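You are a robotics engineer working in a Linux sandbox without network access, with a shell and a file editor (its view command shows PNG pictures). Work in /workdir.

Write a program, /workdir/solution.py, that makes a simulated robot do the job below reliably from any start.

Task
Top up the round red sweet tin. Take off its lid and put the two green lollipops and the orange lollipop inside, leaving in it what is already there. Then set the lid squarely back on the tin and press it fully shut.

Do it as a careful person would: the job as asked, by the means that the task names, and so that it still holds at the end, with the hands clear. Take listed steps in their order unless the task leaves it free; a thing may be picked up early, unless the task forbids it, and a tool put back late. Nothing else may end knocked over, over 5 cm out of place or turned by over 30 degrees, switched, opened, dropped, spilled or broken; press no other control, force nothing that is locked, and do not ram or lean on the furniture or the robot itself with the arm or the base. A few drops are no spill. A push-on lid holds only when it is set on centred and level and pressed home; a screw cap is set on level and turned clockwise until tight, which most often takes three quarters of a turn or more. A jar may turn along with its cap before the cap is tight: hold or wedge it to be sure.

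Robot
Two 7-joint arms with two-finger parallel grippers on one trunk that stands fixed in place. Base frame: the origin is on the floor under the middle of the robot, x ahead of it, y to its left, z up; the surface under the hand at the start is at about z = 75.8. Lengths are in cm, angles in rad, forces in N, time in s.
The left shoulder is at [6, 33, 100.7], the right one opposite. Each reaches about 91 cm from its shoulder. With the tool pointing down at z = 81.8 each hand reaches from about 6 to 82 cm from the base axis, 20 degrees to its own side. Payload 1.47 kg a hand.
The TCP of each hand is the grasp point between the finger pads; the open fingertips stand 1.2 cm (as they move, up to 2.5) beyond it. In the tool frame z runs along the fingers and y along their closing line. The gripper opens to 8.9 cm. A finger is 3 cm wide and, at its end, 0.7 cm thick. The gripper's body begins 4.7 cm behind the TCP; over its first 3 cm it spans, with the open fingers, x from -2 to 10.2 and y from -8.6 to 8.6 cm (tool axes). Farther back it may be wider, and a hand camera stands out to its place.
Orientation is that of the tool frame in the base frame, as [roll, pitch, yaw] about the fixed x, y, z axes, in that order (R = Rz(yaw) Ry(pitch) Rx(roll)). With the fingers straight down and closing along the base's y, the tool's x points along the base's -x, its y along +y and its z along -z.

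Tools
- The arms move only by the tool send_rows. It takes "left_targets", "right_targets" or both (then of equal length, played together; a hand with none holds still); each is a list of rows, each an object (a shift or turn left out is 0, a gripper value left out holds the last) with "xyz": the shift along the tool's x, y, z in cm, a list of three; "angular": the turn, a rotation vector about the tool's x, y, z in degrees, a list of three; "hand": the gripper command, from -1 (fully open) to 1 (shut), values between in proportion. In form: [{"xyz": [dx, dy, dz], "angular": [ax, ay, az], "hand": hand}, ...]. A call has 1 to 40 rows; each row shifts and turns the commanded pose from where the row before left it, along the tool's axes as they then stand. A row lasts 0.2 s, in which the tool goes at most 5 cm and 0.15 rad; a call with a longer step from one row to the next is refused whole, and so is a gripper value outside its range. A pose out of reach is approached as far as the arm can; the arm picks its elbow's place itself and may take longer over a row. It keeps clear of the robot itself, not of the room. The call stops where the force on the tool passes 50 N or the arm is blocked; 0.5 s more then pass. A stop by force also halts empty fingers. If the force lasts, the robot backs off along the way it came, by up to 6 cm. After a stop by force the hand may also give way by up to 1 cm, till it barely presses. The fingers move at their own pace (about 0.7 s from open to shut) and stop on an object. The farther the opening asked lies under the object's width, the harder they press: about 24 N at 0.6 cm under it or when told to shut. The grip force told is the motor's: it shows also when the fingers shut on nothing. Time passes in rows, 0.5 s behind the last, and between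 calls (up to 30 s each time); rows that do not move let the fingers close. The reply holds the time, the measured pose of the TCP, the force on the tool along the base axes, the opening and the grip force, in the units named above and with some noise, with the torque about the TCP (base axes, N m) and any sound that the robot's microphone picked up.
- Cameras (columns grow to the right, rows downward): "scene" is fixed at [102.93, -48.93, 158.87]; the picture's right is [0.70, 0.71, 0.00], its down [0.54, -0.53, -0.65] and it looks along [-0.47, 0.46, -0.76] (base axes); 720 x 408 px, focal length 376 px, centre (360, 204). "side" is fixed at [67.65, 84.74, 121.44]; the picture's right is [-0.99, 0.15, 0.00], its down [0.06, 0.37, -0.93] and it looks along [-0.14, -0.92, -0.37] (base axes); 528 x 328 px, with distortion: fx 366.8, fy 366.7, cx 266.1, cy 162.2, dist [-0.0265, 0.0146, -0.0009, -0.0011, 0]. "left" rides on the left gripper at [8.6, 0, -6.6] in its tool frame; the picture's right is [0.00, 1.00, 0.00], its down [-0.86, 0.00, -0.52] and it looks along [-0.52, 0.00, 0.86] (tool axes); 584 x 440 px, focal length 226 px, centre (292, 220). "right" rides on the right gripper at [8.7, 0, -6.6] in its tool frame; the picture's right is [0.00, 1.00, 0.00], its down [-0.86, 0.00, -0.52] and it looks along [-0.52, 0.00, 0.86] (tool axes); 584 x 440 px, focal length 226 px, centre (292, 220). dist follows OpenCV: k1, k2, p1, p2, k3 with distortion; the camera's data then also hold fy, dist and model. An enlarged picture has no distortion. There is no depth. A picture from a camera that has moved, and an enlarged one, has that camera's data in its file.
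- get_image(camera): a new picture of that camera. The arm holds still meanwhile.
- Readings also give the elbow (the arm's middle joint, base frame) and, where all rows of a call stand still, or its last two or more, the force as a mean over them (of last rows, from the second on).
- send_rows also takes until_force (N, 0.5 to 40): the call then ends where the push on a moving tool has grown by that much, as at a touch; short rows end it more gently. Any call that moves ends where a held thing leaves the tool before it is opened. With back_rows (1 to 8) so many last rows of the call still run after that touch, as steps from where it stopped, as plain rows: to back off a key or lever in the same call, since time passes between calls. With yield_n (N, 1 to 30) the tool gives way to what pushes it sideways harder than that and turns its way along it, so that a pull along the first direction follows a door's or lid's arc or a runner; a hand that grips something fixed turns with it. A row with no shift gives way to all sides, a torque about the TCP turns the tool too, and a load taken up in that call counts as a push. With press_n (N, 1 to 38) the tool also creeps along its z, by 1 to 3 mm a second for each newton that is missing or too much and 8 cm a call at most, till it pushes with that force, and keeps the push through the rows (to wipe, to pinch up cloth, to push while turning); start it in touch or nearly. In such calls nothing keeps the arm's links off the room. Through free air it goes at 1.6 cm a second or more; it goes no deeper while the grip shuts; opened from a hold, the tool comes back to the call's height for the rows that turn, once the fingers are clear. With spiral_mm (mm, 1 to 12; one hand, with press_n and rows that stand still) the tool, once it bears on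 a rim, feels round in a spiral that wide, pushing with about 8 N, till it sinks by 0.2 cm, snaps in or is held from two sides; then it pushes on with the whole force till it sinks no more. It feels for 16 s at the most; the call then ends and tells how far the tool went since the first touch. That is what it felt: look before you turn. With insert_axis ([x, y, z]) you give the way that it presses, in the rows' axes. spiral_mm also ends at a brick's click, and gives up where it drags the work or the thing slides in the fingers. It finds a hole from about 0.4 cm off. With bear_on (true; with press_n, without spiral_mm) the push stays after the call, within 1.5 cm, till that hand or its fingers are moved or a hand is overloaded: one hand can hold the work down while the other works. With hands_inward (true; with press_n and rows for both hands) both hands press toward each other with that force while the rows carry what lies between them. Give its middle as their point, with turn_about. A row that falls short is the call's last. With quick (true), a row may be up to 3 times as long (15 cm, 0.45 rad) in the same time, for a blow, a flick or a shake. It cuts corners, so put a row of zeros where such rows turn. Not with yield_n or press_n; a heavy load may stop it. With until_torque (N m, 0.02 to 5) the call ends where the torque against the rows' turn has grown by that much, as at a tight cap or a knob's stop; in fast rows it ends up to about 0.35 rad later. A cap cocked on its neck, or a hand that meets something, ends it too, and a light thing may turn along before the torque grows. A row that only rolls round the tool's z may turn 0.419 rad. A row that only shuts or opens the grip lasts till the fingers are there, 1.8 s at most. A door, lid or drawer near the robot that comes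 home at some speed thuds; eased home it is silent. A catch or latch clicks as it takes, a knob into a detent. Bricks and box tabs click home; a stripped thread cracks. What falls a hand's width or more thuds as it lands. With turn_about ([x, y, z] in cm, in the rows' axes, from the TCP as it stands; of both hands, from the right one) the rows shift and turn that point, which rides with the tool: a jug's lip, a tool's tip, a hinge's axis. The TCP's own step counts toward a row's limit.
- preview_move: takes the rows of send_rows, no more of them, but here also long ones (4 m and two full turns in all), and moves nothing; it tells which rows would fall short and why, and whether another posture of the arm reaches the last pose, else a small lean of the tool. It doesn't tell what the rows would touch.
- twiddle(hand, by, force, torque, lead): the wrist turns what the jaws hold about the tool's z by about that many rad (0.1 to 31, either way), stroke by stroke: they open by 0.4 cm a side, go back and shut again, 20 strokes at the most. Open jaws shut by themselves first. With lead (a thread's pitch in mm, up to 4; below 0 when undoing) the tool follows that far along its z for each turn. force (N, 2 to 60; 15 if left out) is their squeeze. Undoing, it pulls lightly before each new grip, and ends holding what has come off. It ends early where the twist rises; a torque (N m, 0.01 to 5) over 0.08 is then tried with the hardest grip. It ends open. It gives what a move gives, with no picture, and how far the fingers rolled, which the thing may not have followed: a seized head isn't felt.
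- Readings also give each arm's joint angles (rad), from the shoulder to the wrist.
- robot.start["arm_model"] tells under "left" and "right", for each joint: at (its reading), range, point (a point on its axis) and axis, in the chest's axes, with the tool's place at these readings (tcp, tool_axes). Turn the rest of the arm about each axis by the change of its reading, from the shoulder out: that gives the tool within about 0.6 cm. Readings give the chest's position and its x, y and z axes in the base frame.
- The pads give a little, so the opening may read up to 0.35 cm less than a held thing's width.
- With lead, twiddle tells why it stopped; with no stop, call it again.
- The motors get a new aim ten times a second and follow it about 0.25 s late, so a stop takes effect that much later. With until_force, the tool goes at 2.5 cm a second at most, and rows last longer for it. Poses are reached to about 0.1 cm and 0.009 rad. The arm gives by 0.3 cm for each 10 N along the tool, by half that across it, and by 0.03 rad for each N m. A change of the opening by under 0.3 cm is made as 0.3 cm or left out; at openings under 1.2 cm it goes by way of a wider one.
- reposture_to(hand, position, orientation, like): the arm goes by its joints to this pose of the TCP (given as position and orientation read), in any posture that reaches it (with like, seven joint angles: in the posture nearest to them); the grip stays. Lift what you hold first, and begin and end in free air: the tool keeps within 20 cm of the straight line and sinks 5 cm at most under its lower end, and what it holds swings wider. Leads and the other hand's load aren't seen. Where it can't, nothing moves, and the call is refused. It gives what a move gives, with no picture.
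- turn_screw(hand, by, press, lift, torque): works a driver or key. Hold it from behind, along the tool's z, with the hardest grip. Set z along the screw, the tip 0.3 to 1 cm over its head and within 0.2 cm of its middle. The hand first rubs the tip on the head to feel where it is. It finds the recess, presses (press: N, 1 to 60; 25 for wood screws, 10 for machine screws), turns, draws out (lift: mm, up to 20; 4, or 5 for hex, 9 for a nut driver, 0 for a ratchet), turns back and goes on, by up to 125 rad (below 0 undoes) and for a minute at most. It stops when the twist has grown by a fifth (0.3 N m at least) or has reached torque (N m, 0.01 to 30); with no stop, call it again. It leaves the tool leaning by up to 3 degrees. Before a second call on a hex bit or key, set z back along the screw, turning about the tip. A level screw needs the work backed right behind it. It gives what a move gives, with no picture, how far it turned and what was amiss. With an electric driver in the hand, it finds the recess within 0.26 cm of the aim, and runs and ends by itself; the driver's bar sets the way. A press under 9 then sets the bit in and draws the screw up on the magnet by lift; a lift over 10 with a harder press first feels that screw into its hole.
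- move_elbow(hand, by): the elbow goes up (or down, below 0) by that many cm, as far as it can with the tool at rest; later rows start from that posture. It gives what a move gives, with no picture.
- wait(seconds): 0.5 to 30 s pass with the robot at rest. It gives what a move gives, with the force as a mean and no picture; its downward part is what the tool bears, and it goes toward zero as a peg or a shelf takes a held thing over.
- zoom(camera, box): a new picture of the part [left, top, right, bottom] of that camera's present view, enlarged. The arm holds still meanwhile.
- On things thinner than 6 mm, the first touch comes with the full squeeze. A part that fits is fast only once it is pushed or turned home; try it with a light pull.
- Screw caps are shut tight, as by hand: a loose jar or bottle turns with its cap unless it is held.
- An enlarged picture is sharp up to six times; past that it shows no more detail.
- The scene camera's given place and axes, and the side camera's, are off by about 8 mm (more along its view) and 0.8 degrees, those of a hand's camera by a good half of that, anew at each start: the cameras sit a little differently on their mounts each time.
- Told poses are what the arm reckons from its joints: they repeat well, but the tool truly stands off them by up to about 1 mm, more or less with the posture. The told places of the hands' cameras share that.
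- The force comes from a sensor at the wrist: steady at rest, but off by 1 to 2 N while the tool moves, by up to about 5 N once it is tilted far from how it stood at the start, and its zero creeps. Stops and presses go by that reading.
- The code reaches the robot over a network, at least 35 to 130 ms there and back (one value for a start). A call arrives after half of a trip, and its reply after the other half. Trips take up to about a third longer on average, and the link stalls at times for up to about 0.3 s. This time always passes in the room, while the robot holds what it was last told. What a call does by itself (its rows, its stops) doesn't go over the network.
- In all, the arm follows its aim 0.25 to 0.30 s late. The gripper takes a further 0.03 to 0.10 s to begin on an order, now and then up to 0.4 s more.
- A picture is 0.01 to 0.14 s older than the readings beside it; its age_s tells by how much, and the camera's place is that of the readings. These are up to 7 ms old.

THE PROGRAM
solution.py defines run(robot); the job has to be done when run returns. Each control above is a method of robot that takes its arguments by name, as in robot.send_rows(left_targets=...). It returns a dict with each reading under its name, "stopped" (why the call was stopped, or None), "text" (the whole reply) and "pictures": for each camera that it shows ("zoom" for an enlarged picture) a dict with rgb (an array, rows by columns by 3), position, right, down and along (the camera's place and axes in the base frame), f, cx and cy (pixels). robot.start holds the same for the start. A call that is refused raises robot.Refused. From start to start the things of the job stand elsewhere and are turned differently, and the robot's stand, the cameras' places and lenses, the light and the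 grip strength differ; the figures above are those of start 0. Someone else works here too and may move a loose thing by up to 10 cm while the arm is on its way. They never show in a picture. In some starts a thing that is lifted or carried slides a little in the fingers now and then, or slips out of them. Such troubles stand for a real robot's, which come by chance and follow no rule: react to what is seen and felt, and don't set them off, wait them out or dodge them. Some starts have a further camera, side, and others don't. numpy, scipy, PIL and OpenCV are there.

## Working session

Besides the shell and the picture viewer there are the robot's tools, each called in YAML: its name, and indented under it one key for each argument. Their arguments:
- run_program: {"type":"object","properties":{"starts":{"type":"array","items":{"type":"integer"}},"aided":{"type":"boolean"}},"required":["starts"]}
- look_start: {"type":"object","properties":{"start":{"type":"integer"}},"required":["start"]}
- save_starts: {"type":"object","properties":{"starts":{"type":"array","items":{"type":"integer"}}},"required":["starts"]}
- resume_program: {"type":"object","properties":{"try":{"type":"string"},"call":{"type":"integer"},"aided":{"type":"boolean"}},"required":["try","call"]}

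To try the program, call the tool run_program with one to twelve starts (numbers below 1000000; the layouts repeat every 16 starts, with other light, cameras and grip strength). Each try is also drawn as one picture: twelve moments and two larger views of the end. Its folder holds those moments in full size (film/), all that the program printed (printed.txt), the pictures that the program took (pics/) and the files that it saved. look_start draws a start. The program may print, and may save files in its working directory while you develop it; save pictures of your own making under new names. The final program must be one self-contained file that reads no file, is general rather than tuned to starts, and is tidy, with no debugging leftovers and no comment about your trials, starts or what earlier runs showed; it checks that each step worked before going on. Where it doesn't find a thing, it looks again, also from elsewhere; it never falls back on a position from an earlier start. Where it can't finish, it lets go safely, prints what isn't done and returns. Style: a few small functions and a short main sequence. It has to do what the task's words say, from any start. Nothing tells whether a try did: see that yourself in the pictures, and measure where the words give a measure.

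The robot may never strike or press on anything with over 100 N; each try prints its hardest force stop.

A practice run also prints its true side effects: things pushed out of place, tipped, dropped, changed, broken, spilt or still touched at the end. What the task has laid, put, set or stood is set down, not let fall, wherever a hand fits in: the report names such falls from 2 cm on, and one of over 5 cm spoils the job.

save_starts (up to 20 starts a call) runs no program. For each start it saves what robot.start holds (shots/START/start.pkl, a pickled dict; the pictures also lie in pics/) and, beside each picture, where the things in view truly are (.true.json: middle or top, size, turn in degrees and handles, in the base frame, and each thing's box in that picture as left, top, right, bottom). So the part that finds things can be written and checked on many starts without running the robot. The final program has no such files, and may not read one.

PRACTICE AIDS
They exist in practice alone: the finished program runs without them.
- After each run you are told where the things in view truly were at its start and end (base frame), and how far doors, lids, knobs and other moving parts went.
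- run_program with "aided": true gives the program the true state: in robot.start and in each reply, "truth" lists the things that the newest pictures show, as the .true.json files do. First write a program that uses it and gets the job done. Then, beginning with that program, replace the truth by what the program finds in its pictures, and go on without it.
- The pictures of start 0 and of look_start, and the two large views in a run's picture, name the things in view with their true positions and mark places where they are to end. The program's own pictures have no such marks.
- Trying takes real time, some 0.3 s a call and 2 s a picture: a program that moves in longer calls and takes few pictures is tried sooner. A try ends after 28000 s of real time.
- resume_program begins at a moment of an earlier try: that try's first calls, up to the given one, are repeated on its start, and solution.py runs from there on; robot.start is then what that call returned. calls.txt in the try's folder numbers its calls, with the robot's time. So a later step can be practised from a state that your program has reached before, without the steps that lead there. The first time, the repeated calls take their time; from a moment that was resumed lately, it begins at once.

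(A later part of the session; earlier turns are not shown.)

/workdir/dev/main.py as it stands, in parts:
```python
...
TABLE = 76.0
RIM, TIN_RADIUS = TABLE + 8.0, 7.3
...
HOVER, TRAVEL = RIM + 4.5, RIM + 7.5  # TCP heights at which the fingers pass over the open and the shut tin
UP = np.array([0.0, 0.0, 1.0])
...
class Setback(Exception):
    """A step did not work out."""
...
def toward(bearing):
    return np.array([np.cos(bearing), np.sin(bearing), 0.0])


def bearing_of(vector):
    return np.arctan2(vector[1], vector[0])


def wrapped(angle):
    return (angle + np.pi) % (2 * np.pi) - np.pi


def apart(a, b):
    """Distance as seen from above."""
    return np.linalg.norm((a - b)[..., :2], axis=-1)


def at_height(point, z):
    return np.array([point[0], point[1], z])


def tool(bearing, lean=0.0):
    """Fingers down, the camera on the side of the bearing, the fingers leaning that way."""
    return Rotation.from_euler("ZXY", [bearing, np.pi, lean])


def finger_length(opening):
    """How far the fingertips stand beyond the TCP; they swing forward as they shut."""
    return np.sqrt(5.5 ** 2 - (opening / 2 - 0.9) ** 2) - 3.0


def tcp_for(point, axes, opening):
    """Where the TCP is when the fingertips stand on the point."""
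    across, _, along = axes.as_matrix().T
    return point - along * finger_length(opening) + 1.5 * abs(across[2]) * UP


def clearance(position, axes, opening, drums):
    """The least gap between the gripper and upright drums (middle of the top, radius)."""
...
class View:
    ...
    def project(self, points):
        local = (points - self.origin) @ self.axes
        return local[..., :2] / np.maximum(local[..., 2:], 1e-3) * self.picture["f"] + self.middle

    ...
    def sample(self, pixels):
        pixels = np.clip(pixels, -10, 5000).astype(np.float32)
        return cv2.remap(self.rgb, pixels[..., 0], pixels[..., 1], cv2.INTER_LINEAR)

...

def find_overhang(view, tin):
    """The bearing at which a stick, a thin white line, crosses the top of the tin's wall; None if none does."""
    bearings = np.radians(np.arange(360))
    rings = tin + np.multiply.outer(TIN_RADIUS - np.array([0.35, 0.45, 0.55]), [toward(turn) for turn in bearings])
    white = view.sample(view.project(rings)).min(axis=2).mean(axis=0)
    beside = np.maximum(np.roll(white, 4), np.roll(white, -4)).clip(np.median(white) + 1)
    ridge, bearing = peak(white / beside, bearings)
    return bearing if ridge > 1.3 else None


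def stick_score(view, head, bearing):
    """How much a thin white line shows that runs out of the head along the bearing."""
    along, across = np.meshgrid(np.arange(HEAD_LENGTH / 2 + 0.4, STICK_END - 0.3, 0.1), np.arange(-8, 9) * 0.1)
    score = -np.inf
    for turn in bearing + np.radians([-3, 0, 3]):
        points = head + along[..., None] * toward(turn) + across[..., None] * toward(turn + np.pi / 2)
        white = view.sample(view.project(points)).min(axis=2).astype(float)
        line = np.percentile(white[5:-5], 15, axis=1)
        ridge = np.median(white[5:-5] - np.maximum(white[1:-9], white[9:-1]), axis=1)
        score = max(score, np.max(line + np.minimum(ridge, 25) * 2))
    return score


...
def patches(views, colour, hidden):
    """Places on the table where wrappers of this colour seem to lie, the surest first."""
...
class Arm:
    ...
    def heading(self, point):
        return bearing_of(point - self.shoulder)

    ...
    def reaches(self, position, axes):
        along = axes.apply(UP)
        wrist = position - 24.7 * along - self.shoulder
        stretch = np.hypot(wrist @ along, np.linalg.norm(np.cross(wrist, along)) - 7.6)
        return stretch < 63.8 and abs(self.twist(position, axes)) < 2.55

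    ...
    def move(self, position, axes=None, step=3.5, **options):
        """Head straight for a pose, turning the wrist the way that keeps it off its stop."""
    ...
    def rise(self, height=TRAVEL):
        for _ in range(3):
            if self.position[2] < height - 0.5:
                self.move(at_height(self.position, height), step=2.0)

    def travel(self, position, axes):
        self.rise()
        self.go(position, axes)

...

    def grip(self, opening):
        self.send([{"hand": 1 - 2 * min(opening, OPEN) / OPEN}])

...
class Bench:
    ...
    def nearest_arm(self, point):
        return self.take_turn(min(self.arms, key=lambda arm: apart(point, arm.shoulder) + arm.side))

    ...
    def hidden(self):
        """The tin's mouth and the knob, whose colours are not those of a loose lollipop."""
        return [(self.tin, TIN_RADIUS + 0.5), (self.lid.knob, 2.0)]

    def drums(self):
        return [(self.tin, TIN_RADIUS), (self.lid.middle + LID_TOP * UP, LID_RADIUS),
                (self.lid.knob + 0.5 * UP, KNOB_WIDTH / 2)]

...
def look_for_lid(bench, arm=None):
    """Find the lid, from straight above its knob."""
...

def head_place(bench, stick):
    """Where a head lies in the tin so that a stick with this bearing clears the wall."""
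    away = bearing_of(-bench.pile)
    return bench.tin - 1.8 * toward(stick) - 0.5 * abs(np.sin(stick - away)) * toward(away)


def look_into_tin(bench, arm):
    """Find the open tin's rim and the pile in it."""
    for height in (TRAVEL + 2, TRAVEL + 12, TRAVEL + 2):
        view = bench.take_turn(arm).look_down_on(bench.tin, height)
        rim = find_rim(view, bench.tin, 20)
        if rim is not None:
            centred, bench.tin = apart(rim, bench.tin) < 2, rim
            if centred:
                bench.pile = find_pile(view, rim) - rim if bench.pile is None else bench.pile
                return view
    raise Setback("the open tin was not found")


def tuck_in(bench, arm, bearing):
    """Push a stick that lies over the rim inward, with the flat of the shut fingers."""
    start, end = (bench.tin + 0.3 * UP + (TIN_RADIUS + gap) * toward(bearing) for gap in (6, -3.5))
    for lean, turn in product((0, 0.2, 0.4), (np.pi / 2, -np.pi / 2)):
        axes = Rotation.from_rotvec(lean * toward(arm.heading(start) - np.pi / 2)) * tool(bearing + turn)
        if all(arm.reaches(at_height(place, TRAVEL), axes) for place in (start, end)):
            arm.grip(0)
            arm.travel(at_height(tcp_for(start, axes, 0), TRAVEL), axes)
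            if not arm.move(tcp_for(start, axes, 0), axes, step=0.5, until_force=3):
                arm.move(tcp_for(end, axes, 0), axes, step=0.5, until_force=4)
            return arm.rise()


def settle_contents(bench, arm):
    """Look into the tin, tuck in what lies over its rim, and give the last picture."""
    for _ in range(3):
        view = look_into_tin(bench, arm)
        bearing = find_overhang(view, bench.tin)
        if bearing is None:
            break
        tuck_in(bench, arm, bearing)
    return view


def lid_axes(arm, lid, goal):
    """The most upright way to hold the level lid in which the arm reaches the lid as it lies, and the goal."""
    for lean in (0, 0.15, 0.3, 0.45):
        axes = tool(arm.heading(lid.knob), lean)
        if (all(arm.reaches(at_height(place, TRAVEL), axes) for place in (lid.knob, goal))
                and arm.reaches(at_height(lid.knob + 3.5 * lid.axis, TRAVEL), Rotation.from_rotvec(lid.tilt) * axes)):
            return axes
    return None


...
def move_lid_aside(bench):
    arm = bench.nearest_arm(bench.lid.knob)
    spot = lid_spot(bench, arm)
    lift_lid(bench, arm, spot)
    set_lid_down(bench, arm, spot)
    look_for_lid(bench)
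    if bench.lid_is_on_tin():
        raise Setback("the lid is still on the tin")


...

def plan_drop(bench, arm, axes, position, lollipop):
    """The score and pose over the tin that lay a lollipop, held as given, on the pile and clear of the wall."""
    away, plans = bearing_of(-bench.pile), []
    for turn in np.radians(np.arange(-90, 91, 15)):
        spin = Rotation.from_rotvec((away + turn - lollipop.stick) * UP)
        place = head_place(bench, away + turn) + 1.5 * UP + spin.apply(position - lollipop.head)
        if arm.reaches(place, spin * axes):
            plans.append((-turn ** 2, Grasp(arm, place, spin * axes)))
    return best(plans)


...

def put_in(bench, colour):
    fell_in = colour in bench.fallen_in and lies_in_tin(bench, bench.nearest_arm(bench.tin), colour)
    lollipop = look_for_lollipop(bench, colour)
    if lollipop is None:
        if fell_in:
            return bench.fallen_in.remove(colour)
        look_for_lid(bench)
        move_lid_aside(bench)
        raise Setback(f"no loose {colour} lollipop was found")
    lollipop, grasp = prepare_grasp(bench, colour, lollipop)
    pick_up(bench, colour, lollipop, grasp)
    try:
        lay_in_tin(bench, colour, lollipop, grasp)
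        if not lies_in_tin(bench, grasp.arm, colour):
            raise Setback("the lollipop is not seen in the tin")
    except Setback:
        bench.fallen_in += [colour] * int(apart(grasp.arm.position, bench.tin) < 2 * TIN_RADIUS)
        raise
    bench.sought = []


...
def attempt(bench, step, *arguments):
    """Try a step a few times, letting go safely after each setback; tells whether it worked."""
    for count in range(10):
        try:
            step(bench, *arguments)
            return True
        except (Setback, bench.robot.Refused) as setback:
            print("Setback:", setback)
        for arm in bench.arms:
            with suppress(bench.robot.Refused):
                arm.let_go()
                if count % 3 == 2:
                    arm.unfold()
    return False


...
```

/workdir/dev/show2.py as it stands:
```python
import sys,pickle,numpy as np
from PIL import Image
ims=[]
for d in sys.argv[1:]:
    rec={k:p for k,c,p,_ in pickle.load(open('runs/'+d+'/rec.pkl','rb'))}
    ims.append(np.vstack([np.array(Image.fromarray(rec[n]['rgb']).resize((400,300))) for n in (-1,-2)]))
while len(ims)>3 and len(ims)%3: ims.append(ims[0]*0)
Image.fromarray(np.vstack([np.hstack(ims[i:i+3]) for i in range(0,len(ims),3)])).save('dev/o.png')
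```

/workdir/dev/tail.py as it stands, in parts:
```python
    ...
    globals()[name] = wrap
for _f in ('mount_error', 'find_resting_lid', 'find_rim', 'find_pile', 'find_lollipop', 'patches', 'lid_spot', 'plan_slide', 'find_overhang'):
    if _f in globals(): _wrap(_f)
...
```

View /workdir/dev/o.png

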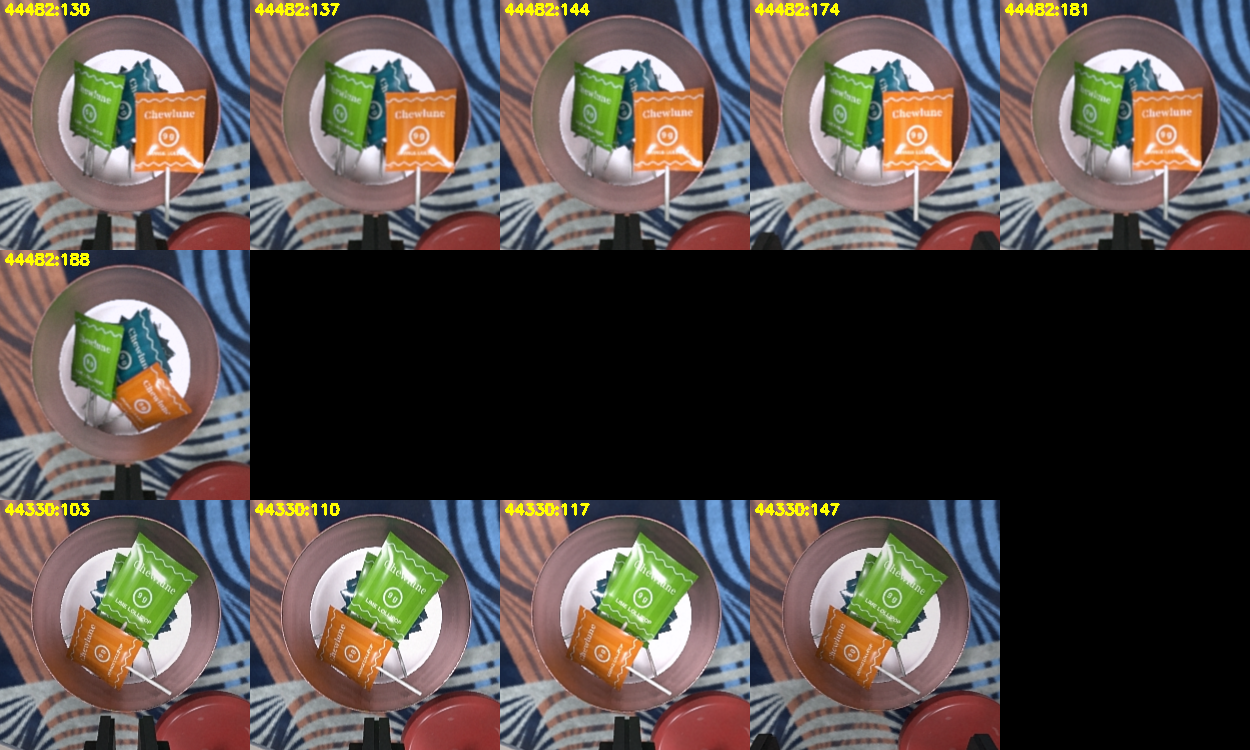

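```bash
cd /workdir; python - <<'E'
s=open('dev/main.py').read()
def rep(a,b):
    global s
    assert s.count(a)==1,(a,s.count(a)); s=s.replace(a,b)
a=s.index('def find_overhang'); b=s.index('def stick_score')
s=s[:a]+'''def find_overhangs(view, tin):
    """The bearings at which a thin white line, such as a stick, crosses the top of the wall; the surest first."""
    bearings = np.radians(np.arange(360))
    rings = tin + np.multiply.outer(TIN_RADIUS - np.array([0.35, 0.45, 0.55]), [toward(turn) for turn in bearings])
    white = view.sample(view.project(rings)).min(axis=2).mean(axis=0)
    ridge = white / np.maximum(np.roll(white, 4), np.roll(white, -4)).clip(np.median(white) + 1)
    return [bearings[index] for index in np.argsort(-ridge) if ridge[index] > 1.3]


'''+s[b:]
a=s.index('def head_place'); b=s.index('def look_into_tin')
head_place=s[a:b]; s=s[:a]+s[b:]
rep('def plan_drop(',head_place+'def plan_drop(')
a=s.index('def tuck_in'); b=s.index('def lid_axes')
s=s[:a]+'''def settle_contents(bench, arm):
    """Look into the tin, push in any stick that lies over its rim, and give the last picture."""
    tried = np.array([])
    while True:
        view = look_into_tin(bench, arm)
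        fresh = [turn for turn in find_overhangs(view, bench.tin) if all(np.abs(wrapped(tried - turn)) > 0.15)]
        if not fresh or len(tried) > 3:
            return view
        tried = np.append(tried, fresh[0])
        outward = toward(fresh[0])
        crossing = bench.tin + TIN_RADIUS * outward + 0.3 * UP
        arm.brush(crossing + 6 * outward, crossing - 3.5 * outward, bench.drums())


'''+s[b:]
rep('''    def grip(self, opening):''','''    def brush(self, start, end, drums):
        """Push along a level line with the flat of the shut fingertips; tells whether the line was in reach."""
        for lean, turn in product((0, 0.2, 0.4), (np.pi / 2, -np.pi / 2)):
            axes = Rotation.from_rotvec(-lean * toward(self.heading(start) + np.pi / 2))
            axes = axes * tool(bearing_of(end - start) + turn)
            way = [tcp_for(point, axes, 0) for point in np.linspace(start, end, 7)]
            if all(self.reaches(place, axes) and self.reaches(at_height(place, TRAVEL), axes)
                   and clearance(place, axes, 0, drums) > 0.2 for place in way):
                self.grip(0)
                self.travel(at_height(way[0], TRAVEL), axes)
                if not self.move(way[0], axes, step=0.5, until_force=3):
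                    self.move(way[-1], axes, step=0.5, until_force=4)
                self.rise()
                return True
        return False

    def grip(self, opening):''')
rep('''    """Where the TCP is when the fingertips stand on the point."""
    across, _, along = axes.as_matrix().T
    return point - along * finger_length(opening) + 1.5 * abs(across[2]) * UP''','''    """Where the TCP is when the fingertips stand on the point."""
    across, closing, along = axes.as_matrix().T
    return point - along * finger_length(opening) + (1.5 * abs(across[2]) + (opening / 2 + 0.8) * abs(closing[2])) * UP''')
rep('''def put_in(bench, colour):''','''def uncover(bench, colour):
    """Topple a lollipop that leans on the tin's wall; where none seems to, move the lid, which may hide one."""
    for place, way in product(patches(bench.views, colour, bench.hidden()), (np.pi / 2, -np.pi / 2)):
        if apart(place, bench.tin) < TIN_RADIUS + 4:
            bearing = bearing_of(place - bench.tin)
            beside, along = at_height(bench.tin, TABLE + 1.2) + (TIN_RADIUS + 2.7) * toward(bearing), toward(bearing + way)
            if bench.nearest_arm(beside).brush(beside - 8 * along, beside + 6 * along, bench.drums()):
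                bench.sought = [at_height(beside + 9 * along, place[2])]
                return
    look_for_lid(bench)
    move_lid_aside(bench)


def put_in(bench, colour):''')
rep('''        look_for_lid(bench)
        move_lid_aside(bench)
        raise Setback(f"no loose''','''        uncover(bench, colour)
        raise Setback(f"no loose''')
rep('if count % 3 == 2:','if count % 2:')
open('dev/main.py','w').write(s)
E
sed -i "s/'find_overhang')/'find_overhangs')/" dev/tail.py
cat dev/main.py dev/tail.py dev/inj.py > solution.py; python -c "import ast;ast.parse(open('solution.py').read())"; awk 'length>120{print FILENAME":"FNR": "length}' dev/main.py; grep -n 'get_image\|^[0-9]* pic' runs/027_start44645/log.txt | sed -n 1,3p; grep -n -m3 'no loose' runs/027_start44645/log.txt; sed -n 95,104p runs/027_start44645/calls.txt | cut -c1-150
```

```text
dev/main.py:20: 121
dev/main.py:945: 123
5:4 pic right sweep<survey
7:6 pic right sweep<survey
9:8 pic right sweep<survey
203:>>> Setback: no loose orange lollipop was found
271:>>> Setback: no loose orange lollipop was found
341:>>> Setback: no loose orange lollipop was found
95 174.5 s get_image
96 181.4 s send_rows
97 182.4 s send_rows
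98 183.6 s send_rows
99 184.8 s send_rows
100 184.9 s zoom
101 185.0 s get_image
102 186.5 s send_rows
103 187.8 s send_rows
104 193.4 s send_rows
```

run_program:
  starts: [44645,44805,44966,45127,44808,44971,14812,14973,14654,15135]

```text
start 44645: the program ran to its end; ended at 329 s after 186 calls; force stops 0; side effects: none; picture: runs/028_start44645/film.png
truly, at the start (base frame, cm): sweet tin middle [58.0, 0.0, 80.0], turned -90.0 degrees; lollipop middle [45.8, 6.7, 76.4], turned -85.0 degrees; lollipop middle [68.8, 21.7, 76.4], turned -93.0 degrees; lollipop middle [63.5, -32.7, 76.4], turned -20.0 degrees; lid middle [58.0, 0.0, 84.8], turned -90.0 degrees
truly, at the end (base frame, cm): sweet tin middle [58.0, 0.1, 80.0], turned -90.0 degrees; lollipop middle [57.5, 0.2, 81.6], turned -177.0 degrees; tin top [58.0, 0.1, 76.4], turned -90.0 degrees; lollipop middle [58.0, 0.1, 80.8], turned -176.0 degrees; lollipop middle [57.7, 0.1, 82.4], turned -176.0 degrees; lollipop gift pack middle [42.2, -70.8, 90.0], turned -5.0 degrees; lollipop gift pack middle [42.2, -70.5, 86.0], turned -180.0 degrees; lollipop gift pack middle [69.2, -66.0, 98.0], turned 10.0 degrees; lollipop gift pack middle [42.2, -70.1, 82.0], turned -10.0 degrees; lid middle [58.0, 0.1, 84.8], turned -90.0 degrees; lollipop gift pack middle [69.2, -66.5, 94.0], turned 178.0 degrees
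Setback: injected: the held thing left the tool
Done: the lollipops are in and the lid is shut.

start 44805: the program ran to its end; ended at 366 s after 218 calls; force stops 0; side effects: none; picture: runs/028_start44805/film.png
truly, at the start (base frame, cm): sweet tin middle [58.0, 0.0, 80.0], turned -90.0 degrees; lollipop middle [45.8, 6.6, 76.4], turned -85.0 degrees; lollipop middle [68.8, 21.6, 76.4], turned -93.0 degrees; lollipop middle [63.5, -32.7, 76.4], turned -20.0 degrees; lid middle [58.0, 0.0, 84.8], turned -90.0 degrees
truly, at the end (base frame, cm): sweet tin middle [58.1, 0.0, 80.0], turned -90.0 degrees; lollipop middle [57.7, -0.1, 81.6], turned -172.0 degrees; tin top [58.1, 0.0, 76.4], turned -90.0 degrees; lollipop middle [58.1, 0.2, 80.8], turned -172.0 degrees; lollipop middle [57.9, 0.2, 82.4], turned -173.0 degrees; lollipop gift pack middle [42.2, -70.8, 90.0], turned -5.0 degrees; lollipop gift pack middle [42.2, -70.5, 86.0], turned 180.0 degrees; lollipop gift pack middle [69.2, -66.0, 98.0], turned 10.0 degrees; lollipop gift pack middle [42.2, -70.1, 82.0], turned -10.0 degrees; lid middle [58.1, 0.0, 84.8], turned -93.0 degrees; lollipop gift pack middle [69.2, -66.5, 94.0], turned 178.0 degrees
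Setback: the lollipop was missed
Setback: injected: the held thing left the tool
Setback: stopped in row 4 (right hand): the held thing left the tool; the commanded pose is now the measured one
Done: the lollipops are in and the lid is shut.

start 44966: the program ran to its end; ended at 346 s after 206 calls; force stops 0; side effects: none; picture: runs/028_start44966/film.png
truly, at the start (base frame, cm): sweet tin middle [53.0, 10.0, 80.0], turned -90.0 degrees; lollipop middle [35.4, 21.3, 76.4], turned 97.0 degrees; lollipop middle [80.8, 32.8, 76.4], turned -45.0 degrees; lollipop middle [54.5, -24.2, 76.4], turned 6.0 degrees; lid middle [53.0, 10.0, 84.8], turned -90.0 degrees
truly, at the end (base frame, cm): sweet tin middle [53.0, 10.0, 80.0], turned -90.0 degrees; lollipop middle [52.5, 10.2, 80.8], turned -174.0 degrees; lollipop middle [52.9, 10.1, 81.6], turned -158.0 degrees; lollipop middle [52.9, 10.1, 82.4], turned -173.0 degrees; lollipop gift pack middle [37.2, -60.8, 90.0], turned -5.0 degrees; lollipop gift pack middle [64.2, -56.0, 98.0], turned 10.0 degrees; lollipop gift pack middle [37.2, -60.5, 86.0], turned 180.0 degrees; lollipop gift pack middle [64.2, -56.5, 94.0], turned 178.0 degrees; lid middle [53.0, 10.0, 84.8], turned -89.0 degrees; lollipop gift pack middle [37.2, -60.1, 82.0], turned -10.0 degrees; lollipop gift pack middle [64.2, -57.4, 90.0], turned 5.0 degrees; lollipop middle [53.2, 11.3, 80.0], turned 140.0 degrees; lollipop gift pack middle [64.2, -57.7, 86.0], turned -170.0 degrees; lollipop gift pack middle [37.2, -60.0, 78.0], turned 180.0 degrees; lollipop middle [52.8, 10.7, 78.4], turned 160.0 degrees; lollipop gift pack middle [63.4, -57.8, 82.0], turned 170.0 degrees
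Setback: injected: the held thing left the tool
Setback: the lollipop was missed
Done: the lollipops are in and the lid is shut.

start 45127: the program ran to its end; ended at 302 s after 171 calls; force stops 0; side effects: none; picture: runs/028_start45127/film.png
truly, at the start (base frame, cm): sweet tin middle [58.0, 5.0, 80.0], turned -90.0 degrees; lollipop middle [41.5, 15.4, 76.4], turned -176.0 degrees; lollipop middle [71.3, 28.1, 76.4], turned 156.0 degrees; lollipop middle [47.1, -23.4, 76.4], turned -48.0 degrees; lid middle [58.0, 5.0, 84.8], turned -90.0 degrees
truly, at the end (base frame, cm): sweet tin middle [58.0, 4.9, 80.0], turned -90.0 degrees; lollipop middle [57.6, 4.8, 80.8], turned -172.0 degrees; lollipop middle [57.7, 4.8, 81.6], turned -174.0 degrees; lollipop middle [57.7, 5.0, 82.4], turned 171.0 degrees; lollipop gift pack middle [42.2, -65.8, 90.0], turned -5.0 degrees; lollipop gift pack middle [42.2, -65.5, 86.0], turned 180.0 degrees; lollipop gift pack middle [42.2, -65.1, 82.0], turned -10.0 degrees; lollipop gift pack middle [69.2, -61.0, 98.0], turned 10.0 degrees; lid middle [58.0, 4.9, 84.8], turned -90.0 degrees; lollipop gift pack middle [69.2, -61.5, 94.0], turned 178.0 degrees; lollipop gift pack middle [42.2, -65.0, 78.0], turned 180.0 degrees; lollipop gift pack middle [69.2, -62.4, 90.0], turned 5.0 degrees; lollipop gift pack middle [69.2, -62.7, 86.0], turned -170.0 degrees
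Setback: the lollipop was missed
Setback: stopped in row 11 (right hand): the held thing left the tool; the commanded pose is now the measured one
Done: the lollipops are in and the lid is shut.

start 44808: the program ran to its end; ended at 326 s after 191 calls; force stops 0; side effects: none; picture: runs/028_start44808/film.png
truly, at the start (base frame, cm): sweet tin middle [63.0, -5.0, 80.0], turned -90.0 degrees; lollipop middle [57.9, 29.2, 76.4], turned -21.0 degrees; lollipop middle [81.3, 29.0, 76.4], turned 20.0 degrees; lollipop middle [57.8, -32.4, 76.4], turned 66.0 degrees; lid middle [63.0, -5.0, 84.8], turned -90.0 degrees
truly, at the end (base frame, cm): sweet tin middle [63.1, -5.0, 80.0], turned -90.0 degrees; lollipop middle [63.1, -5.0, 80.8], turned -177.0 degrees; lollipop middle [63.5, -4.9, 81.6], turned -133.0 degrees; lollipop middle [62.7, -4.9, 82.4], turned -177.0 degrees; lid middle [63.1, -5.0, 84.8], turned -90.0 degrees; lollipop gift pack middle [47.2, -75.8, 90.0], turned -5.0 degrees
Setback: injected: the held thing left the tool
Done: the lollipops are in and the lid is shut.

start 44971: the program ran to its end; ended at 326 s after 185 calls; force stops 0; side effects: none; picture: runs/028_start44971/film.png
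truly, at the start (base frame, cm): sweet tin middle [63.0, 0.0, 80.0], turned -90.0 degrees; lollipop middle [48.2, 2.5, 76.4], turned 52.0 degrees; lollipop middle [66.6, 34.4, 76.4], turned 149.0 degrees; lollipop middle [59.4, -38.1, 76.4], turned 33.0 degrees; lid middle [63.0, 0.0, 84.8], turned -90.0 degrees
truly, at the end (base frame, cm): sweet tin middle [63.1, 0.0, 80.0], turned -90.0 degrees; lollipop middle [62.9, 0.1, 80.8], turned -173.0 degrees; tin top [63.1, 0.0, 76.4], turned -90.0 degrees; lollipop middle [62.8, 0.1, 81.5], turned -173.0 degrees; lollipop middle [62.5, 0.5, 82.3], turned -174.0 degrees; lollipop gift pack middle [47.2, -70.8, 90.0], turned -5.0 degrees; lollipop gift pack middle [47.2, -70.5, 86.0], turned -180.0 degrees; lollipop gift pack middle [47.2, -70.1, 82.0], turned -10.0 degrees
Setback: injected: the held thing left the tool
Done: the lollipops are in and the lid is shut.

start 14812: the program ran to its end; ended at 281 s after 163 calls; force stops 0; side effects: none; picture: runs/028_start14812/film.png
truly, at the start (base frame, cm): sweet tin middle [58.0, 0.0, 80.0], turned -90.0 degrees; lollipop middle [58.3, 15.0, 76.4], turned -35.0 degrees; lollipop middle [70.8, 37.4, 76.4], turned 167.0 degrees; lollipop middle [45.0, -34.8, 76.4], turned -27.0 degrees; lid middle [58.0, 0.0, 84.8], turned -90.0 degrees
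truly, at the end (base frame, cm): sweet tin middle [58.0, 0.0, 80.0], turned -90.0 degrees; lollipop middle [58.3, -0.5, 80.8], turned -177.0 degrees; lollipop middle [57.8, -0.2, 81.6], turned -177.0 degrees; lollipop middle [58.2, -0.2, 82.4], turned 169.0 degrees; lollipop gift pack middle [42.2, -70.8, 90.0], turned -5.0 degrees; lollipop gift pack middle [42.2, -70.5, 86.0], turned 180.0 degrees; lollipop gift pack middle [69.2, -66.0, 98.0], turned 10.0 degrees; lollipop gift pack middle [42.2, -70.1, 82.0], turned -10.0 degrees; lid middle [58.0, 0.0, 84.8], turned -89.0 degrees; lollipop gift pack middle [69.2, -66.5, 94.0], turned 178.0 degrees
Setback: injected: the held thing left the tool
Done: the lollipops are in and the lid is shut.

start 14973: the program ran to its end; ended at 2349 s after 1642 calls; force stops 0; side effects: none; picture: runs/028_start14973/film.png
truly, at the start (base frame, cm): sweet tin middle [63.0, -5.0, 80.0], turned -90.0 degrees; lollipop middle [75.5, 29.3, 76.4], turned 42.0 degrees; lollipop middle [80.4, 15.4, 76.4], turned 108.0 degrees; lollipop middle [48.5, -38.6, 76.4], turned 45.0 degrees; lid middle [63.0, -5.0, 84.8], turned -90.0 degrees
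truly, at the end (base frame, cm): sweet tin middle [63.0, -5.0, 80.0], turned -90.0 degrees; lollipop middle [75.5, 29.3, 76.4], turned 42.0 degrees; lollipop middle [69.2, 18.1, 76.4], turned 106.0 degrees; lollipop middle [57.2, -14.0, 76.4], turned 161.0 degrees; lid middle [63.0, -5.0, 84.8], turned -90.0 degrees; lollipop gift pack middle [47.2, -75.8, 90.0], turned -5.0 degrees
Setback: the lollipop was missed
Setback: stopped in row 7 (left hand): the held thing left the tool; the commanded pose is now the measured one
Setback: no loose green lollipop was found
Setback: no loose green lollipop was found
Setback: no loose green lollipop was found
Setback: no loose green lollipop was found
Setback: stopped in row 7 (left hand): the held thing left the tool; the commanded pose is now the measured one
Setback: no loose green lollipop was found
Setback: no loose green lollipop was found
Setback: no loose green lollipop was found
Setback: no loose green lollipop was found
Setback: no loose green lollipop was found
Setback: no loose green lollipop was found
Setback: no loose green lollipop was found
Setback: no loose green lollipop was found
Setback: no loose green lollipop was found
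Setback: no loose green lollipop was found
Setback: no loose green lollipop was found
Setback: no loose green lollipop was found
Setback: no loose green lollipop was found
Setback: injected: the held thing left the tool
Setback: a lollipop lies where it cannot be gripped
Setback: a lollipop lies where it cannot be gripped
Setback: a lollipop lies where it cannot be gripped
Setback: a lollipop lies where it cannot be gripped
Setback: a lollipop lies where it cannot be gripped
Setback: a lollipop lies where it cannot be gripped
Setback: a lollipop lies where it cannot be gripped
Setback: a lollipop lies where it cannot be gripped
Setback: a lollipop lies where it cannot be gripped
Not done: one green lollipop is not in the tin; one green lollipop is not in the tin; one orange lollipop is not in the tin

start 14654: the program ran to its end; ended at 334 s after 209 calls; force stops 0; side effects: none; picture: runs/028_start14654/film.png
truly, at the start (base frame, cm): sweet tin middle [58.0, -5.0, 80.0], turned -90.0 degrees; lollipop middle [43.4, 12.9, 76.4], turned 118.0 degrees; lollipop middle [50.2, 27.6, 76.4], turned 175.0 degrees; lollipop middle [65.4, -42.7, 76.4], turned -115.0 degrees; lid middle [58.0, -5.0, 84.8], turned -90.0 degrees
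truly, at the end (base frame, cm): sweet tin middle [58.0, -5.0, 80.0], turned -90.0 degrees; lollipop middle [55.7, 2.9, 78.7], turned -175.0 degrees; lollipop middle [57.7, -5.0, 80.8], turned -177.0 degrees; lollipop middle [57.6, -5.0, 81.6], turned -177.0 degrees; lid middle [58.0, -5.0, 84.8], turned -90.0 degrees; lollipop middle [58.2, -3.7, 80.0], turned 140.0 degrees; lollipop middle [58.3, -6.5, 79.2], turned -135.0 degrees; lollipop middle [57.8, -4.3, 78.4], turned 160.0 degrees; lollipop middle [57.9, -5.9, 77.6], turned -155.0 degrees; lollipop gift pack middle [42.2, -75.8, 90.0], turned -5.0 degrees
Setback: injected: the held thing left the tool
Setback: the lid did not slip over the rim
Done: the lollipops are in and the lid is shut.

start 15135: the program ran to its end; ended at 280 s after 157 calls; force stops 0; side effects: none; picture: runs/028_start15135/film.png
truly, at the start (base frame, cm): sweet tin middle [58.0, 5.0, 80.0], turned -90.0 degrees; lollipop middle [61.4, 42.3, 76.4], turned -170.0 degrees; lollipop middle [69.2, 26.8, 76.4], turned -114.0 degrees; lollipop middle [42.3, -17.2, 76.4], turned 19.0 degrees; lid middle [58.0, 5.0, 84.8], turned -90.0 degrees
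truly, at the end (base frame, cm): sweet tin middle [58.0, 4.9, 80.0], turned -90.0 degrees; lollipop middle [57.5, 5.0, 81.6], turned -174.0 degrees; lollipop middle [58.1, 5.1, 80.8], turned -158.0 degrees; lollipop middle [58.0, 4.9, 82.4], turned 171.0 degrees; lollipop gift pack middle [42.2, -65.8, 90.0], turned -5.0 degrees; lollipop gift pack middle [42.2, -65.5, 86.0], turned 180.0 degrees; lollipop gift pack middle [69.2, -61.0, 98.0], turned 10.0 degrees; lollipop gift pack middle [42.2, -65.1, 82.0], turned -10.0 degrees; lid middle [58.0, 4.9, 84.8], turned -91.0 degrees; lollipop gift pack middle [69.2, -61.5, 94.0], turned 178.0 degrees; lollipop gift pack middle [42.2, -65.0, 78.0], turned 180.0 degrees; lollipop gift pack middle [69.2, -62.4, 90.0], turned 5.0 degrees; lollipop middle [58.2, 6.2, 80.0], turned 140.0 degrees; lollipop middle [57.8, 5.6, 78.4], turned 160.0 degrees; lollipop gift pack middle [69.2, -62.7, 86.0], turned -170.0 degrees; lollipop middle [57.7, 4.9, 76.8], turned 180.0 degrees
Setback: injected: the held thing left the tool
Done: the lollipops are in and the lid is shut.
```

```bash
cd /workdir; sed -n 1,175p runs/028_start14973/log.txt | grep -v -E 'grip<|rise<' | sed -n 22,150p | cut -c1-175
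```

```text
19 pic right look_down_on<look_for_lid
   = find_resting_lid (0.82, ([63.06, -4.98, 82.51], [-0.0, -0.0, 0.0]))
   = patches ([81.4, 13.6, 76.4], [74.2, 28.0, 76.4])
   = patches ([47.0, -40.0, 76.4])
   = lid_spot [53.56, 11.47, 76.0]
20 _g<travel r [63.07, -5.06, 91.61] Fz 0.9 w 8.88  
22 pic right lift_lid<move_lid_aside
23 lower<lift_lid r [63.05, -4.92, 89.58] Fz 0.0 w 4.47  
24 lower<lift_lid r [63.09, -4.99, 87.61] Fz 0.8 w 4.47 TOUCH 
25 _g<lift_lid r [63.01, -4.89, 87.9] Fz 0.0 w 4.47  
27 _g<lift_lid r [63.0, -4.96, 90.44] Fz -1.3 w 2.12  ['heard: pop']
28 _g<lift_lid r [63.03, -4.93, 91.26] Fz -1.2 w 2.12  
29 pic right hold_lid_over<set_lid_down
   = held_lid (0.78, ([62.95, -5.01, 86.0], [-0.01, -0.02, 0.0]))
30 _g<hold_lid_over r [53.56, 11.56, 91.29] Fz -0.9 w 2.12  
31 pic right hold_lid_over<set_lid_down
   = held_lid (0.84, ([53.48, 11.48, 85.96], [-0.0, -0.02, 0.0]))
32 lower<set_lid_down r [53.62, 11.48, 82.26] Fz -0.8 w 2.12  
33 lower<set_lid_down r [53.67, 11.59, 81.33] Fz 0.7 w 2.12 TOUCH 
34 let_go<set_lid_down r [53.65, 11.57, 81.32] Fz 0.8 w 2.12 TOUCH 
37 _g<travel r [41.99, -34.04, 106.26] Fz 0.0 w 3.28  
38 _g<travel l [48.1, 13.91, 94.47] Fz 0.3 w 8.88  
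39 pic left look_down_on<look_for_lid
   = find_resting_lid (0.94, ([53.65, 11.64, 75.72], [0.0, 0.0, 0.0]))
40 _g<travel l [41.93, 33.99, 105.99] Fz -0.1 w 8.88  
41 _g<travel r [57.82, -7.54, 93.43] Fz -0.5 w 3.28  
42 pic right look_down_on<look_into_tin
   = find_rim [63.05, -4.95, 84.0]
   = find_pile [64.65, -4.85, 80.0]
   = find_overhangs ()
   = patches ([81.4, 13.6, 76.4], [74.2, 28.0, 76.4])
43 _g<travel r [41.9, -34.06, 106.04] Fz -0.1 w 3.28  
45 _g<travel l [75.71, 15.27, 92.49] Fz 0.5 w 8.88  
46 pic left look_down_on<look_for_lollipop
   = find_lollipop ([81.1, 13.6, 76.4], 1.88)
   = plan_slide ([81.66, 13.46, 79.59], R[2.89, 0.0, -2.79], [-3.87, 1.0, 0.0])
48 _g<travel l [81.69, 13.49, 91.59] Fz 0.8 w 0.0  
49 lower<drag l [81.69, 13.46, 80.51] Fz 1.2 w 0.0  
50 lower<drag l [81.68, 13.5, 79.57] Fz 0.7 w 0.0 TOUCH 
51 drag<slide_to_free_place l [81.71, 13.49, 79.56] Fz 4.3 w 0.0  
52 drag<slide_to_free_place l [77.88, 14.45, 79.57] Fz 3.8 w 0.0  
   = patches ([81.4, 13.6, 76.4], [74.2, 28.0, 76.4])
55 _g<travel l [71.49, 16.12, 92.49] Fz 0.6 w 8.88  
56 pic left look_down_on<look_for_lollipop
   = find_lollipop ([77.73, 14.4, 76.4], 1.88)
57 _g<travel l [77.44, 15.12, 88.45] Fz 0.9 w 8.88  
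59 pic left pick_up<put_in
   = find_lollipop ([77.73, 14.5, 76.4], 1.88)
60 lower<pick_up l [77.52, 15.02, 79.45] Fz 0.8 w 7.39  
61 lower<pick_up l [77.59, 15.01, 78.21] Fz 1.5 w 7.39 TOUCH 
62 _g<pick_up l [77.4, 15.09, 78.71] Fz 0.5 w 7.39  
>>> Setback: the lollipop was missed
   = patches ([81.4, 13.6, 76.4], [74.2, 28.0, 76.4])
67 _g<travel l [72.03, 15.89, 92.5] Fz 0.2 w 8.84  
68 pic left look_down_on<look_for_lollipop
   = find_lollipop ([69.93, 16.3, 76.4], 1.88)
70 _g<travel l [64.06, 17.79, 92.57] Fz 0.2 w 8.88  
71 pic left look_down_on<look_for_lollipop
   = find_lollipop ([74.03, 27.9, 76.4], 0.73)
73 _g<travel l [68.08, 28.41, 92.48] Fz 0.3 w 8.88  
74 pic left look_down_on<look_for_lollipop
   = find_lollipop ([69.83, 16.4, 76.4], 1.83)
76 _g<travel l [75.53, 15.1, 92.49] Fz 0.5 w 8.88  
77 pic left look_down_on<look_for_lollipop
   = find_lollipop ([69.9, 16.3, 76.4], 1.88)
79 _g<travel l [64.12, 17.81, 92.54] Fz 0.1 w 8.84  
80 pic left look_down_on<look_for_lollipop
   = find_lollipop ([74.0, 27.9, 76.4], 0.73)
82 _g<travel l [68.09, 28.34, 92.56] Fz 0.8 w 8.88  
83 pic left look_down_on<look_for_lollipop
   = find_lollipop ([69.8, 16.3, 76.4], 1.83)
85 _g<travel l [68.18, 28.51, 92.43] Fz 0.5 w 8.84  
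86 pic left look_down_on<look_for_lollipop
   = find_lollipop ([69.8, 16.4, 76.4], 1.83)
88 _g<travel l [63.97, 17.81, 92.61] Fz 0.5 w 8.84  
89 pic left look_down_on<look_for_lollipop
   = find_lollipop ([74.1, 27.9, 76.4], 0.73)
91 _g<travel l [68.09, 28.32, 92.5] Fz 0.6 w 8.88  
92 pic left look_down_on<look_for_lollipop
   = find_lollipop ([69.8, 16.3, 76.4], 1.83)
93 _g<travel l [42.0, 33.86, 105.92] Fz -0.2 w 8.84  
94 _g<travel r [45.98, -21.93, 99.97] Fz 0.1 w 3.28  
95 pic right sweep<survey
96 _g<travel r [64.01, -24.0, 105.07] Fz -0.5 w 3.28  
97 pic right sweep<survey
98 _g<travel r [54.0, -19.97, 99.9] Fz -0.2 w 3.28  
99 pic right sweep<survey
100 _g<travel r [41.92, -33.96, 106.04] Fz 0.5 w 3.28  
101 _g<travel l [45.99, 21.97, 99.95] Fz 0.3 w 8.84  
102 pic left sweep<survey
103 _g<travel l [64.0, 24.11, 105.01] Fz 0.4 w 8.84  
104 pic left sweep<survey
105 _g<travel l [54.0, 19.92, 99.99] Fz 0.4 w 8.84  
106 pic left sweep<survey
107 _g<travel l [41.96, 34.07, 105.97] Fz 0.1 w 8.84  
108 pic scene look_for_lollipop<put_in
   = patches ([70.2, 16.4, 76.4], [74.2, 28.0, 76.4])
110 _g<travel l [64.46, 17.97, 92.5] Fz 0.5 w 8.84  
111 pic left look_down_on<look_for_lollipop
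   = find_lollipop ([74.1, 28.0, 76.4], 0.73)
113 _g<travel l [68.13, 28.46, 92.5] Fz 0.4 w 8.84  
114 pic left look_down_on<look_for_lollipop
   = find_lollipop ([69.8, 16.4, 76.4], 1.83)
116 _g<travel l [64.0, 17.99, 92.54] Fz 0.1 w 8.84  
117 pic left look_down_on<look_for_lollipop
   = find_lollipop ([74.1, 27.9, 76.4], 0.73)
119 _g<travel l [68.2, 28.37, 92.54] Fz 0.6 w 8.88  
120 pic left look_down_on<look_for_lollipop
   = find_lollipop ([69.8, 16.4, 76.4], 1.83)
122 _g<travel l [63.99, 17.95, 92.42] Fz 0.3 w 8.84  
123 pic left look_down_on<look_for_lollipop
   = find_lollipop ([74.0, 27.9, 76.4], 0.73)
125 _g<travel l [68.08, 28.29, 92.55] Fz 0.4 w 8.88  
126 pic left look_down_on<look_for_lollipop
   = find_lollipop ([69.8, 16.3, 76.4], 1.83)
   = patches ([70.2, 16.4, 76.4], [74.2, 28.0, 76.4])
127 _g<travel l [48.09, 14.15, 94.46] Fz 0.4 w 8.84  
128 pic left look_down_on<look_for_lid
   = find_resting_lid (0.91, ([53.65, 11.71, 75.73], [-0.0, -0.0, 0.0]))
   = patches ([70.2, 16.4, 76.4], [74.2, 28.0, 76.4])
   = patches ([47.0, -40.0, 76.4])
   = lid_spot [59.75, -23.66, 76.0]
129 _g<travel l [52.78, 12.07, 91.5] Fz 0.6 w 8.88  
131 pic left lift_lid<move_lid_aside
132 lower<lift_lid l [52.78, 12.08, 83.15] Fz 0.9 w 4.51  
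133 lower<lift_lid l [52.76, 12.09, 81.4] Fz 1.1 w 4.51 TOUCH 
```

View /workdir/runs/028_start14973/film.png

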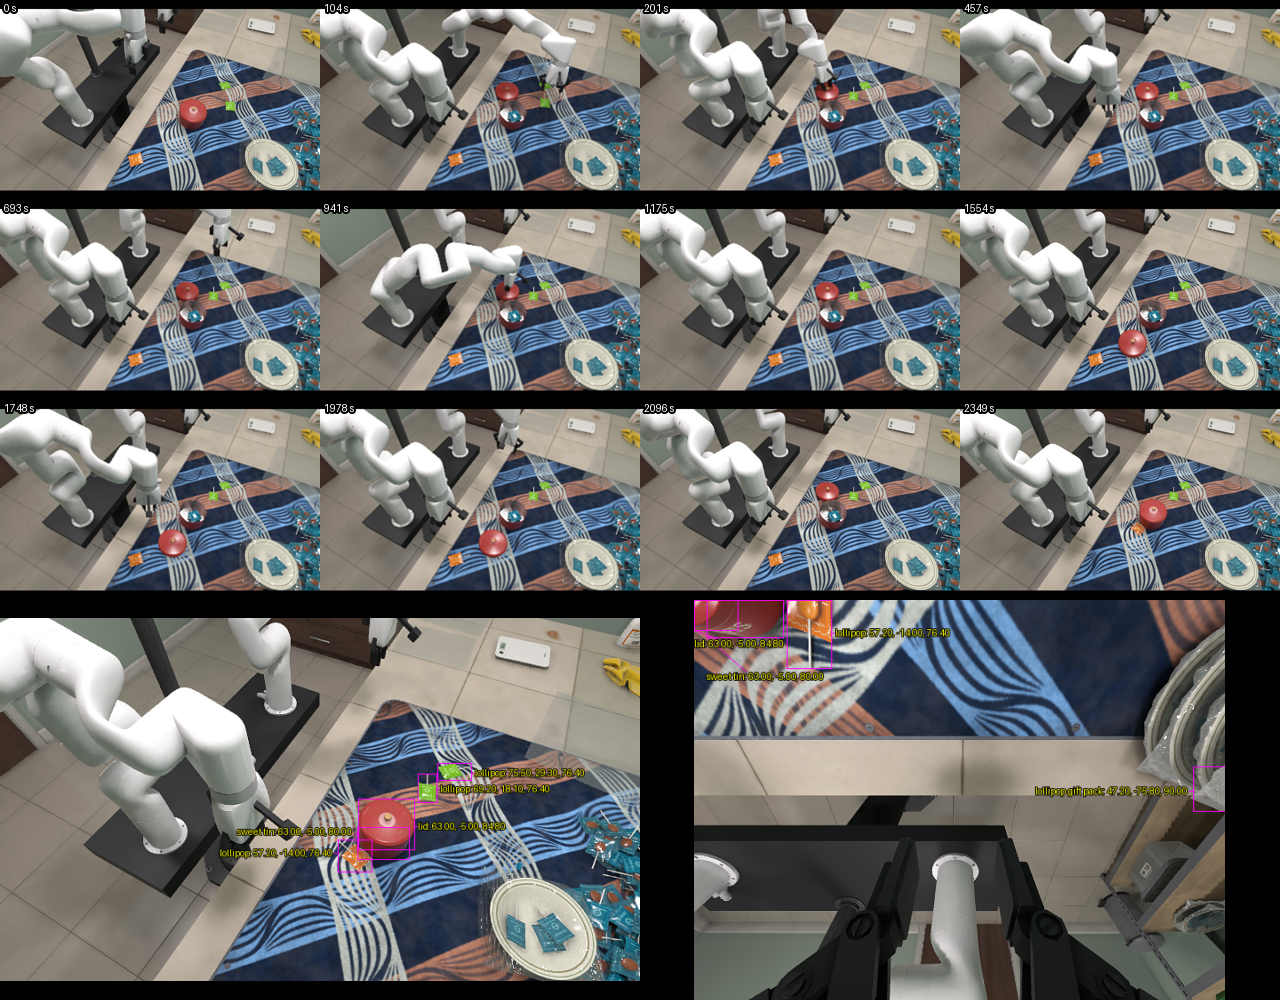

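```bash
cd /workdir; grep -A200 'inject drop' runs/028_start14654/log.txt | grep -E '^   =|>>>|inject|seat_lid|pic scene' | cut -c1-150; echo; grep -B6 -m1 'cannot be gripped' runs/028_start14973/log.txt | cut -c1-150; grep 'find_resting_lid' runs/028_start14973/log.txt | tail -6;  cat dev/data.py; python dev/show2.py 028_start14654 028_start14973
```

```text
inject drop at [-3.97, 5.99, 3.26] dist 7.2
>>> Setback: injected: the held thing left the tool
   = find_rim [58.07, -5.11, 84.0]
   = find_overhangs ()
   = patches ([44.6, 10.8, 76.4], [52.6, 26.8, 76.4], [47.0, 5.2, 76.4], [55.8, 21.6, 76.4])
   = find_lollipop ([52.4, 25.8, 76.4], -2.62)
   = find_lollipop ([52.4, 27.4, 76.4], 3.04)
   = find_lollipop ([52.4, 27.4, 76.4], 3.04)
   = find_lollipop ([52.66, 27.43, 85.44], 3.04)
   = inhand along -0.20 across -0.02
   = find_rim [58.11, -4.95, 84.0]
   = find_overhangs ()
   = find_rim [58.08, -5.12, 84.0]
   = find_overhangs ()
   = patches ([44.6, 10.8, 76.4], [52.6, 26.8, 76.4], [47.0, 5.2, 76.4], [55.8, 21.6, 76.4])
   = find_lollipop None
   = find_lollipop None
   = find_lollipop ([58.4, 3.1, 76.4], 2.41)
   = find_lollipop None
   = find_lollipop None
120 pic scene look_for_lollipop<put_in
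   = patches ([57.4, 0.8, 76.4])
   = find_lollipop None
   = patches ([66.6, -41.2, 76.4], [66.2, -47.2, 76.4])
   = find_lollipop ([66.3, -40.9, 76.4], -1.99)
   = find_lollipop ([66.3, -40.9, 76.4], -1.99)
   = find_lollipop ([66.48, -40.72, 85.47], -1.99)
   = inhand along -0.26 across 0.10
   = find_rim [58.11, -5.14, 84.0]
   = find_overhangs ()
   = find_resting_lid (0.86, ([47.18, -23.97, 75.94], [0.0, 0.0, 0.0]))
   = find_rim [58.02, -5.03, 84.0]
   = find_overhangs ()
   = find_resting_lid (0.82, ([47.2, -24.02, 75.93], [0.0, 0.0, 0.0]))
158 pic right hold_lid_over<seat_lid
   = held_lid (0.88, ([47.13, -24.11, 85.92], [-0.0, 0.01, 0.0]))
160 pic right hold_lid_over<seat_lid
   = held_lid (0.76, ([57.98, -4.98, 86.09], [-0.0, -0.01, 0.0]))
161 seat_lid<close_tin r [58.07, -4.95, 89.22] Fz 0.3 w 2.09 TOUCH 
162 _g<seat_lid r [58.08, -5.0, 91.31] Fz -0.9 w 2.09  
163 pic right hold_lid_over<seat_lid
   = held_lid (0.79, ([57.96, -5.02, 86.13], [-0.01, -0.01, 0.0]))
164 seat_lid<close_tin r [58.14, -4.97, 89.15] Fz -0.9 w 2.09 TOUCH 
165 _g<seat_lid r [58.09, -5.01, 91.35] Fz -0.7 w 2.09  
166 pic right hold_lid_over<seat_lid
   = held_lid (0.79, ([57.9, -5.1, 86.13], [-0.01, 0.0, 0.0]))
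168 pic right hold_lid_over<seat_lid
   = held_lid (0.82, ([58.03, -5.0, 86.0], [-0.01, 0.0, 0.0]))
169 seat_lid<close_tin r [58.19, -4.93, 89.03] Fz -0.6 w 2.09 TOUCH 
170 _g<seat_lid r [58.23, -4.98, 91.26] Fz -0.6 w 2.09  
   = held_lid (0.80, ([57.98, -5.04, 86.08], [-0.01, 0.01, 0.0]))
   = held_lid (0.89, ([47.36, -24.0, 86.01], [-0.01, 0.03, 0.0]))
>>> Setback: the lid did not slip over the rim
   = find_resting_lid (0.76, ([47.57, -23.79, 75.92], [0.0, -0.0, 0.0]))
   = find_rim [58.08, -5.08, 84.0]
   = find_overhangs ()
   = find_resting_lid (0.73, ([47.58, -23.82, 75.91], [-0.0, -0.0, 0.0]))
195 pic right hold_lid_over<seat_lid
   = held_lid (0.90, ([47.63, -23.89, 85.9], [0.0, -0.01, 0.0]))
197 pic right hold_lid_over<seat_lid
   = held_lid (0.76, ([58.15, -5.11, 85.9], [-0.0, -0.02, 0.0]))
198 seat_lid<close_tin r [58.05, -5.03, 88.51] Fz -0.8 w 2.09  
   = find_resting_lid (0.82, ([58.07, -5.09, 82.55], [-0.0, -0.0, 0.0]))

1549 pic scene look_for_lollipop<put_in
   = patches ([59.4, -14.4, 76.4])
1550 grip<look_for_lollipop r [41.94, -33.94, 106.07] Fz 0.9 w 8.88  
1551 _g<travel r [53.83, -16.46, 92.65] Fz 0.4 w 8.88  
1552 pic right look_down_on<look_for_lollipop
   = find_lollipop ([59.3, -14.3, 76.4], 2.67)
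>>> Setback: a lollipop lies where it cannot be gripped
   = find_resting_lid (0.92, ([53.8, 11.68, 75.72], [0.0, -0.0, 0.0]))
   = find_resting_lid (0.91, ([53.82, 11.75, 75.74], [-0.0, -0.0, 0.0]))
   = find_resting_lid (0.81, ([59.75, -23.79, 75.78], [0.0, 0.0, 0.0]))
   = find_resting_lid (0.76, ([59.77, -23.8, 75.85], [-0.0, 0.0, 0.0]))
   = find_resting_lid (0.75, ([59.71, -23.73, 75.78], [-0.0, -0.0, 0.0]))
   = find_resting_lid (0.84, ([63.03, -4.96, 82.49], [-0.0, -0.0, 0.0]))
import pickle, numpy as np, sys, glob, re, os
sys.path.insert(0,'dev')
import main_v1 as m1
def load(d):
    """yield (picture, mount, camera, purpose, results) of a logged run"""
    rec={n:(c,p) for n,c,p,_ in pickle.load(open(d+'/rec.pkl','rb'))}
    if not os.path.exists(d+'/mount.pkl'):
        M={c:m1.mount_error([p for n,(cc,p) in sorted(rec.items()) if cc==c][:3],np.array([55,22*s,76.])) for c,s in (('left',1),('right',-1))}
        M['scene']=np.zeros(6); pickle.dump(M,open(d+'/mount.pkl','wb'))
    M=pickle.load(open(d+'/mount.pkl','rb')); out=[]; cur=None
    for l in open(d+'/log.txt'):
        g=re.match(r'(\d+) pic (\w+) (.*)',l)
        if g: c,p=rec[int(g[1])]; cur=dict(n=int(g[1]),pic=p,mount=M[c],cam=c,why=g[3],res={}); out.append(cur)
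        elif l.startswith('   = find') and cur is not None:
            _,name,val=l.split(None,2); cur['res'][name]=eval(val)
        elif re.match(r'\d+ ',l): cur=None
    return out
```

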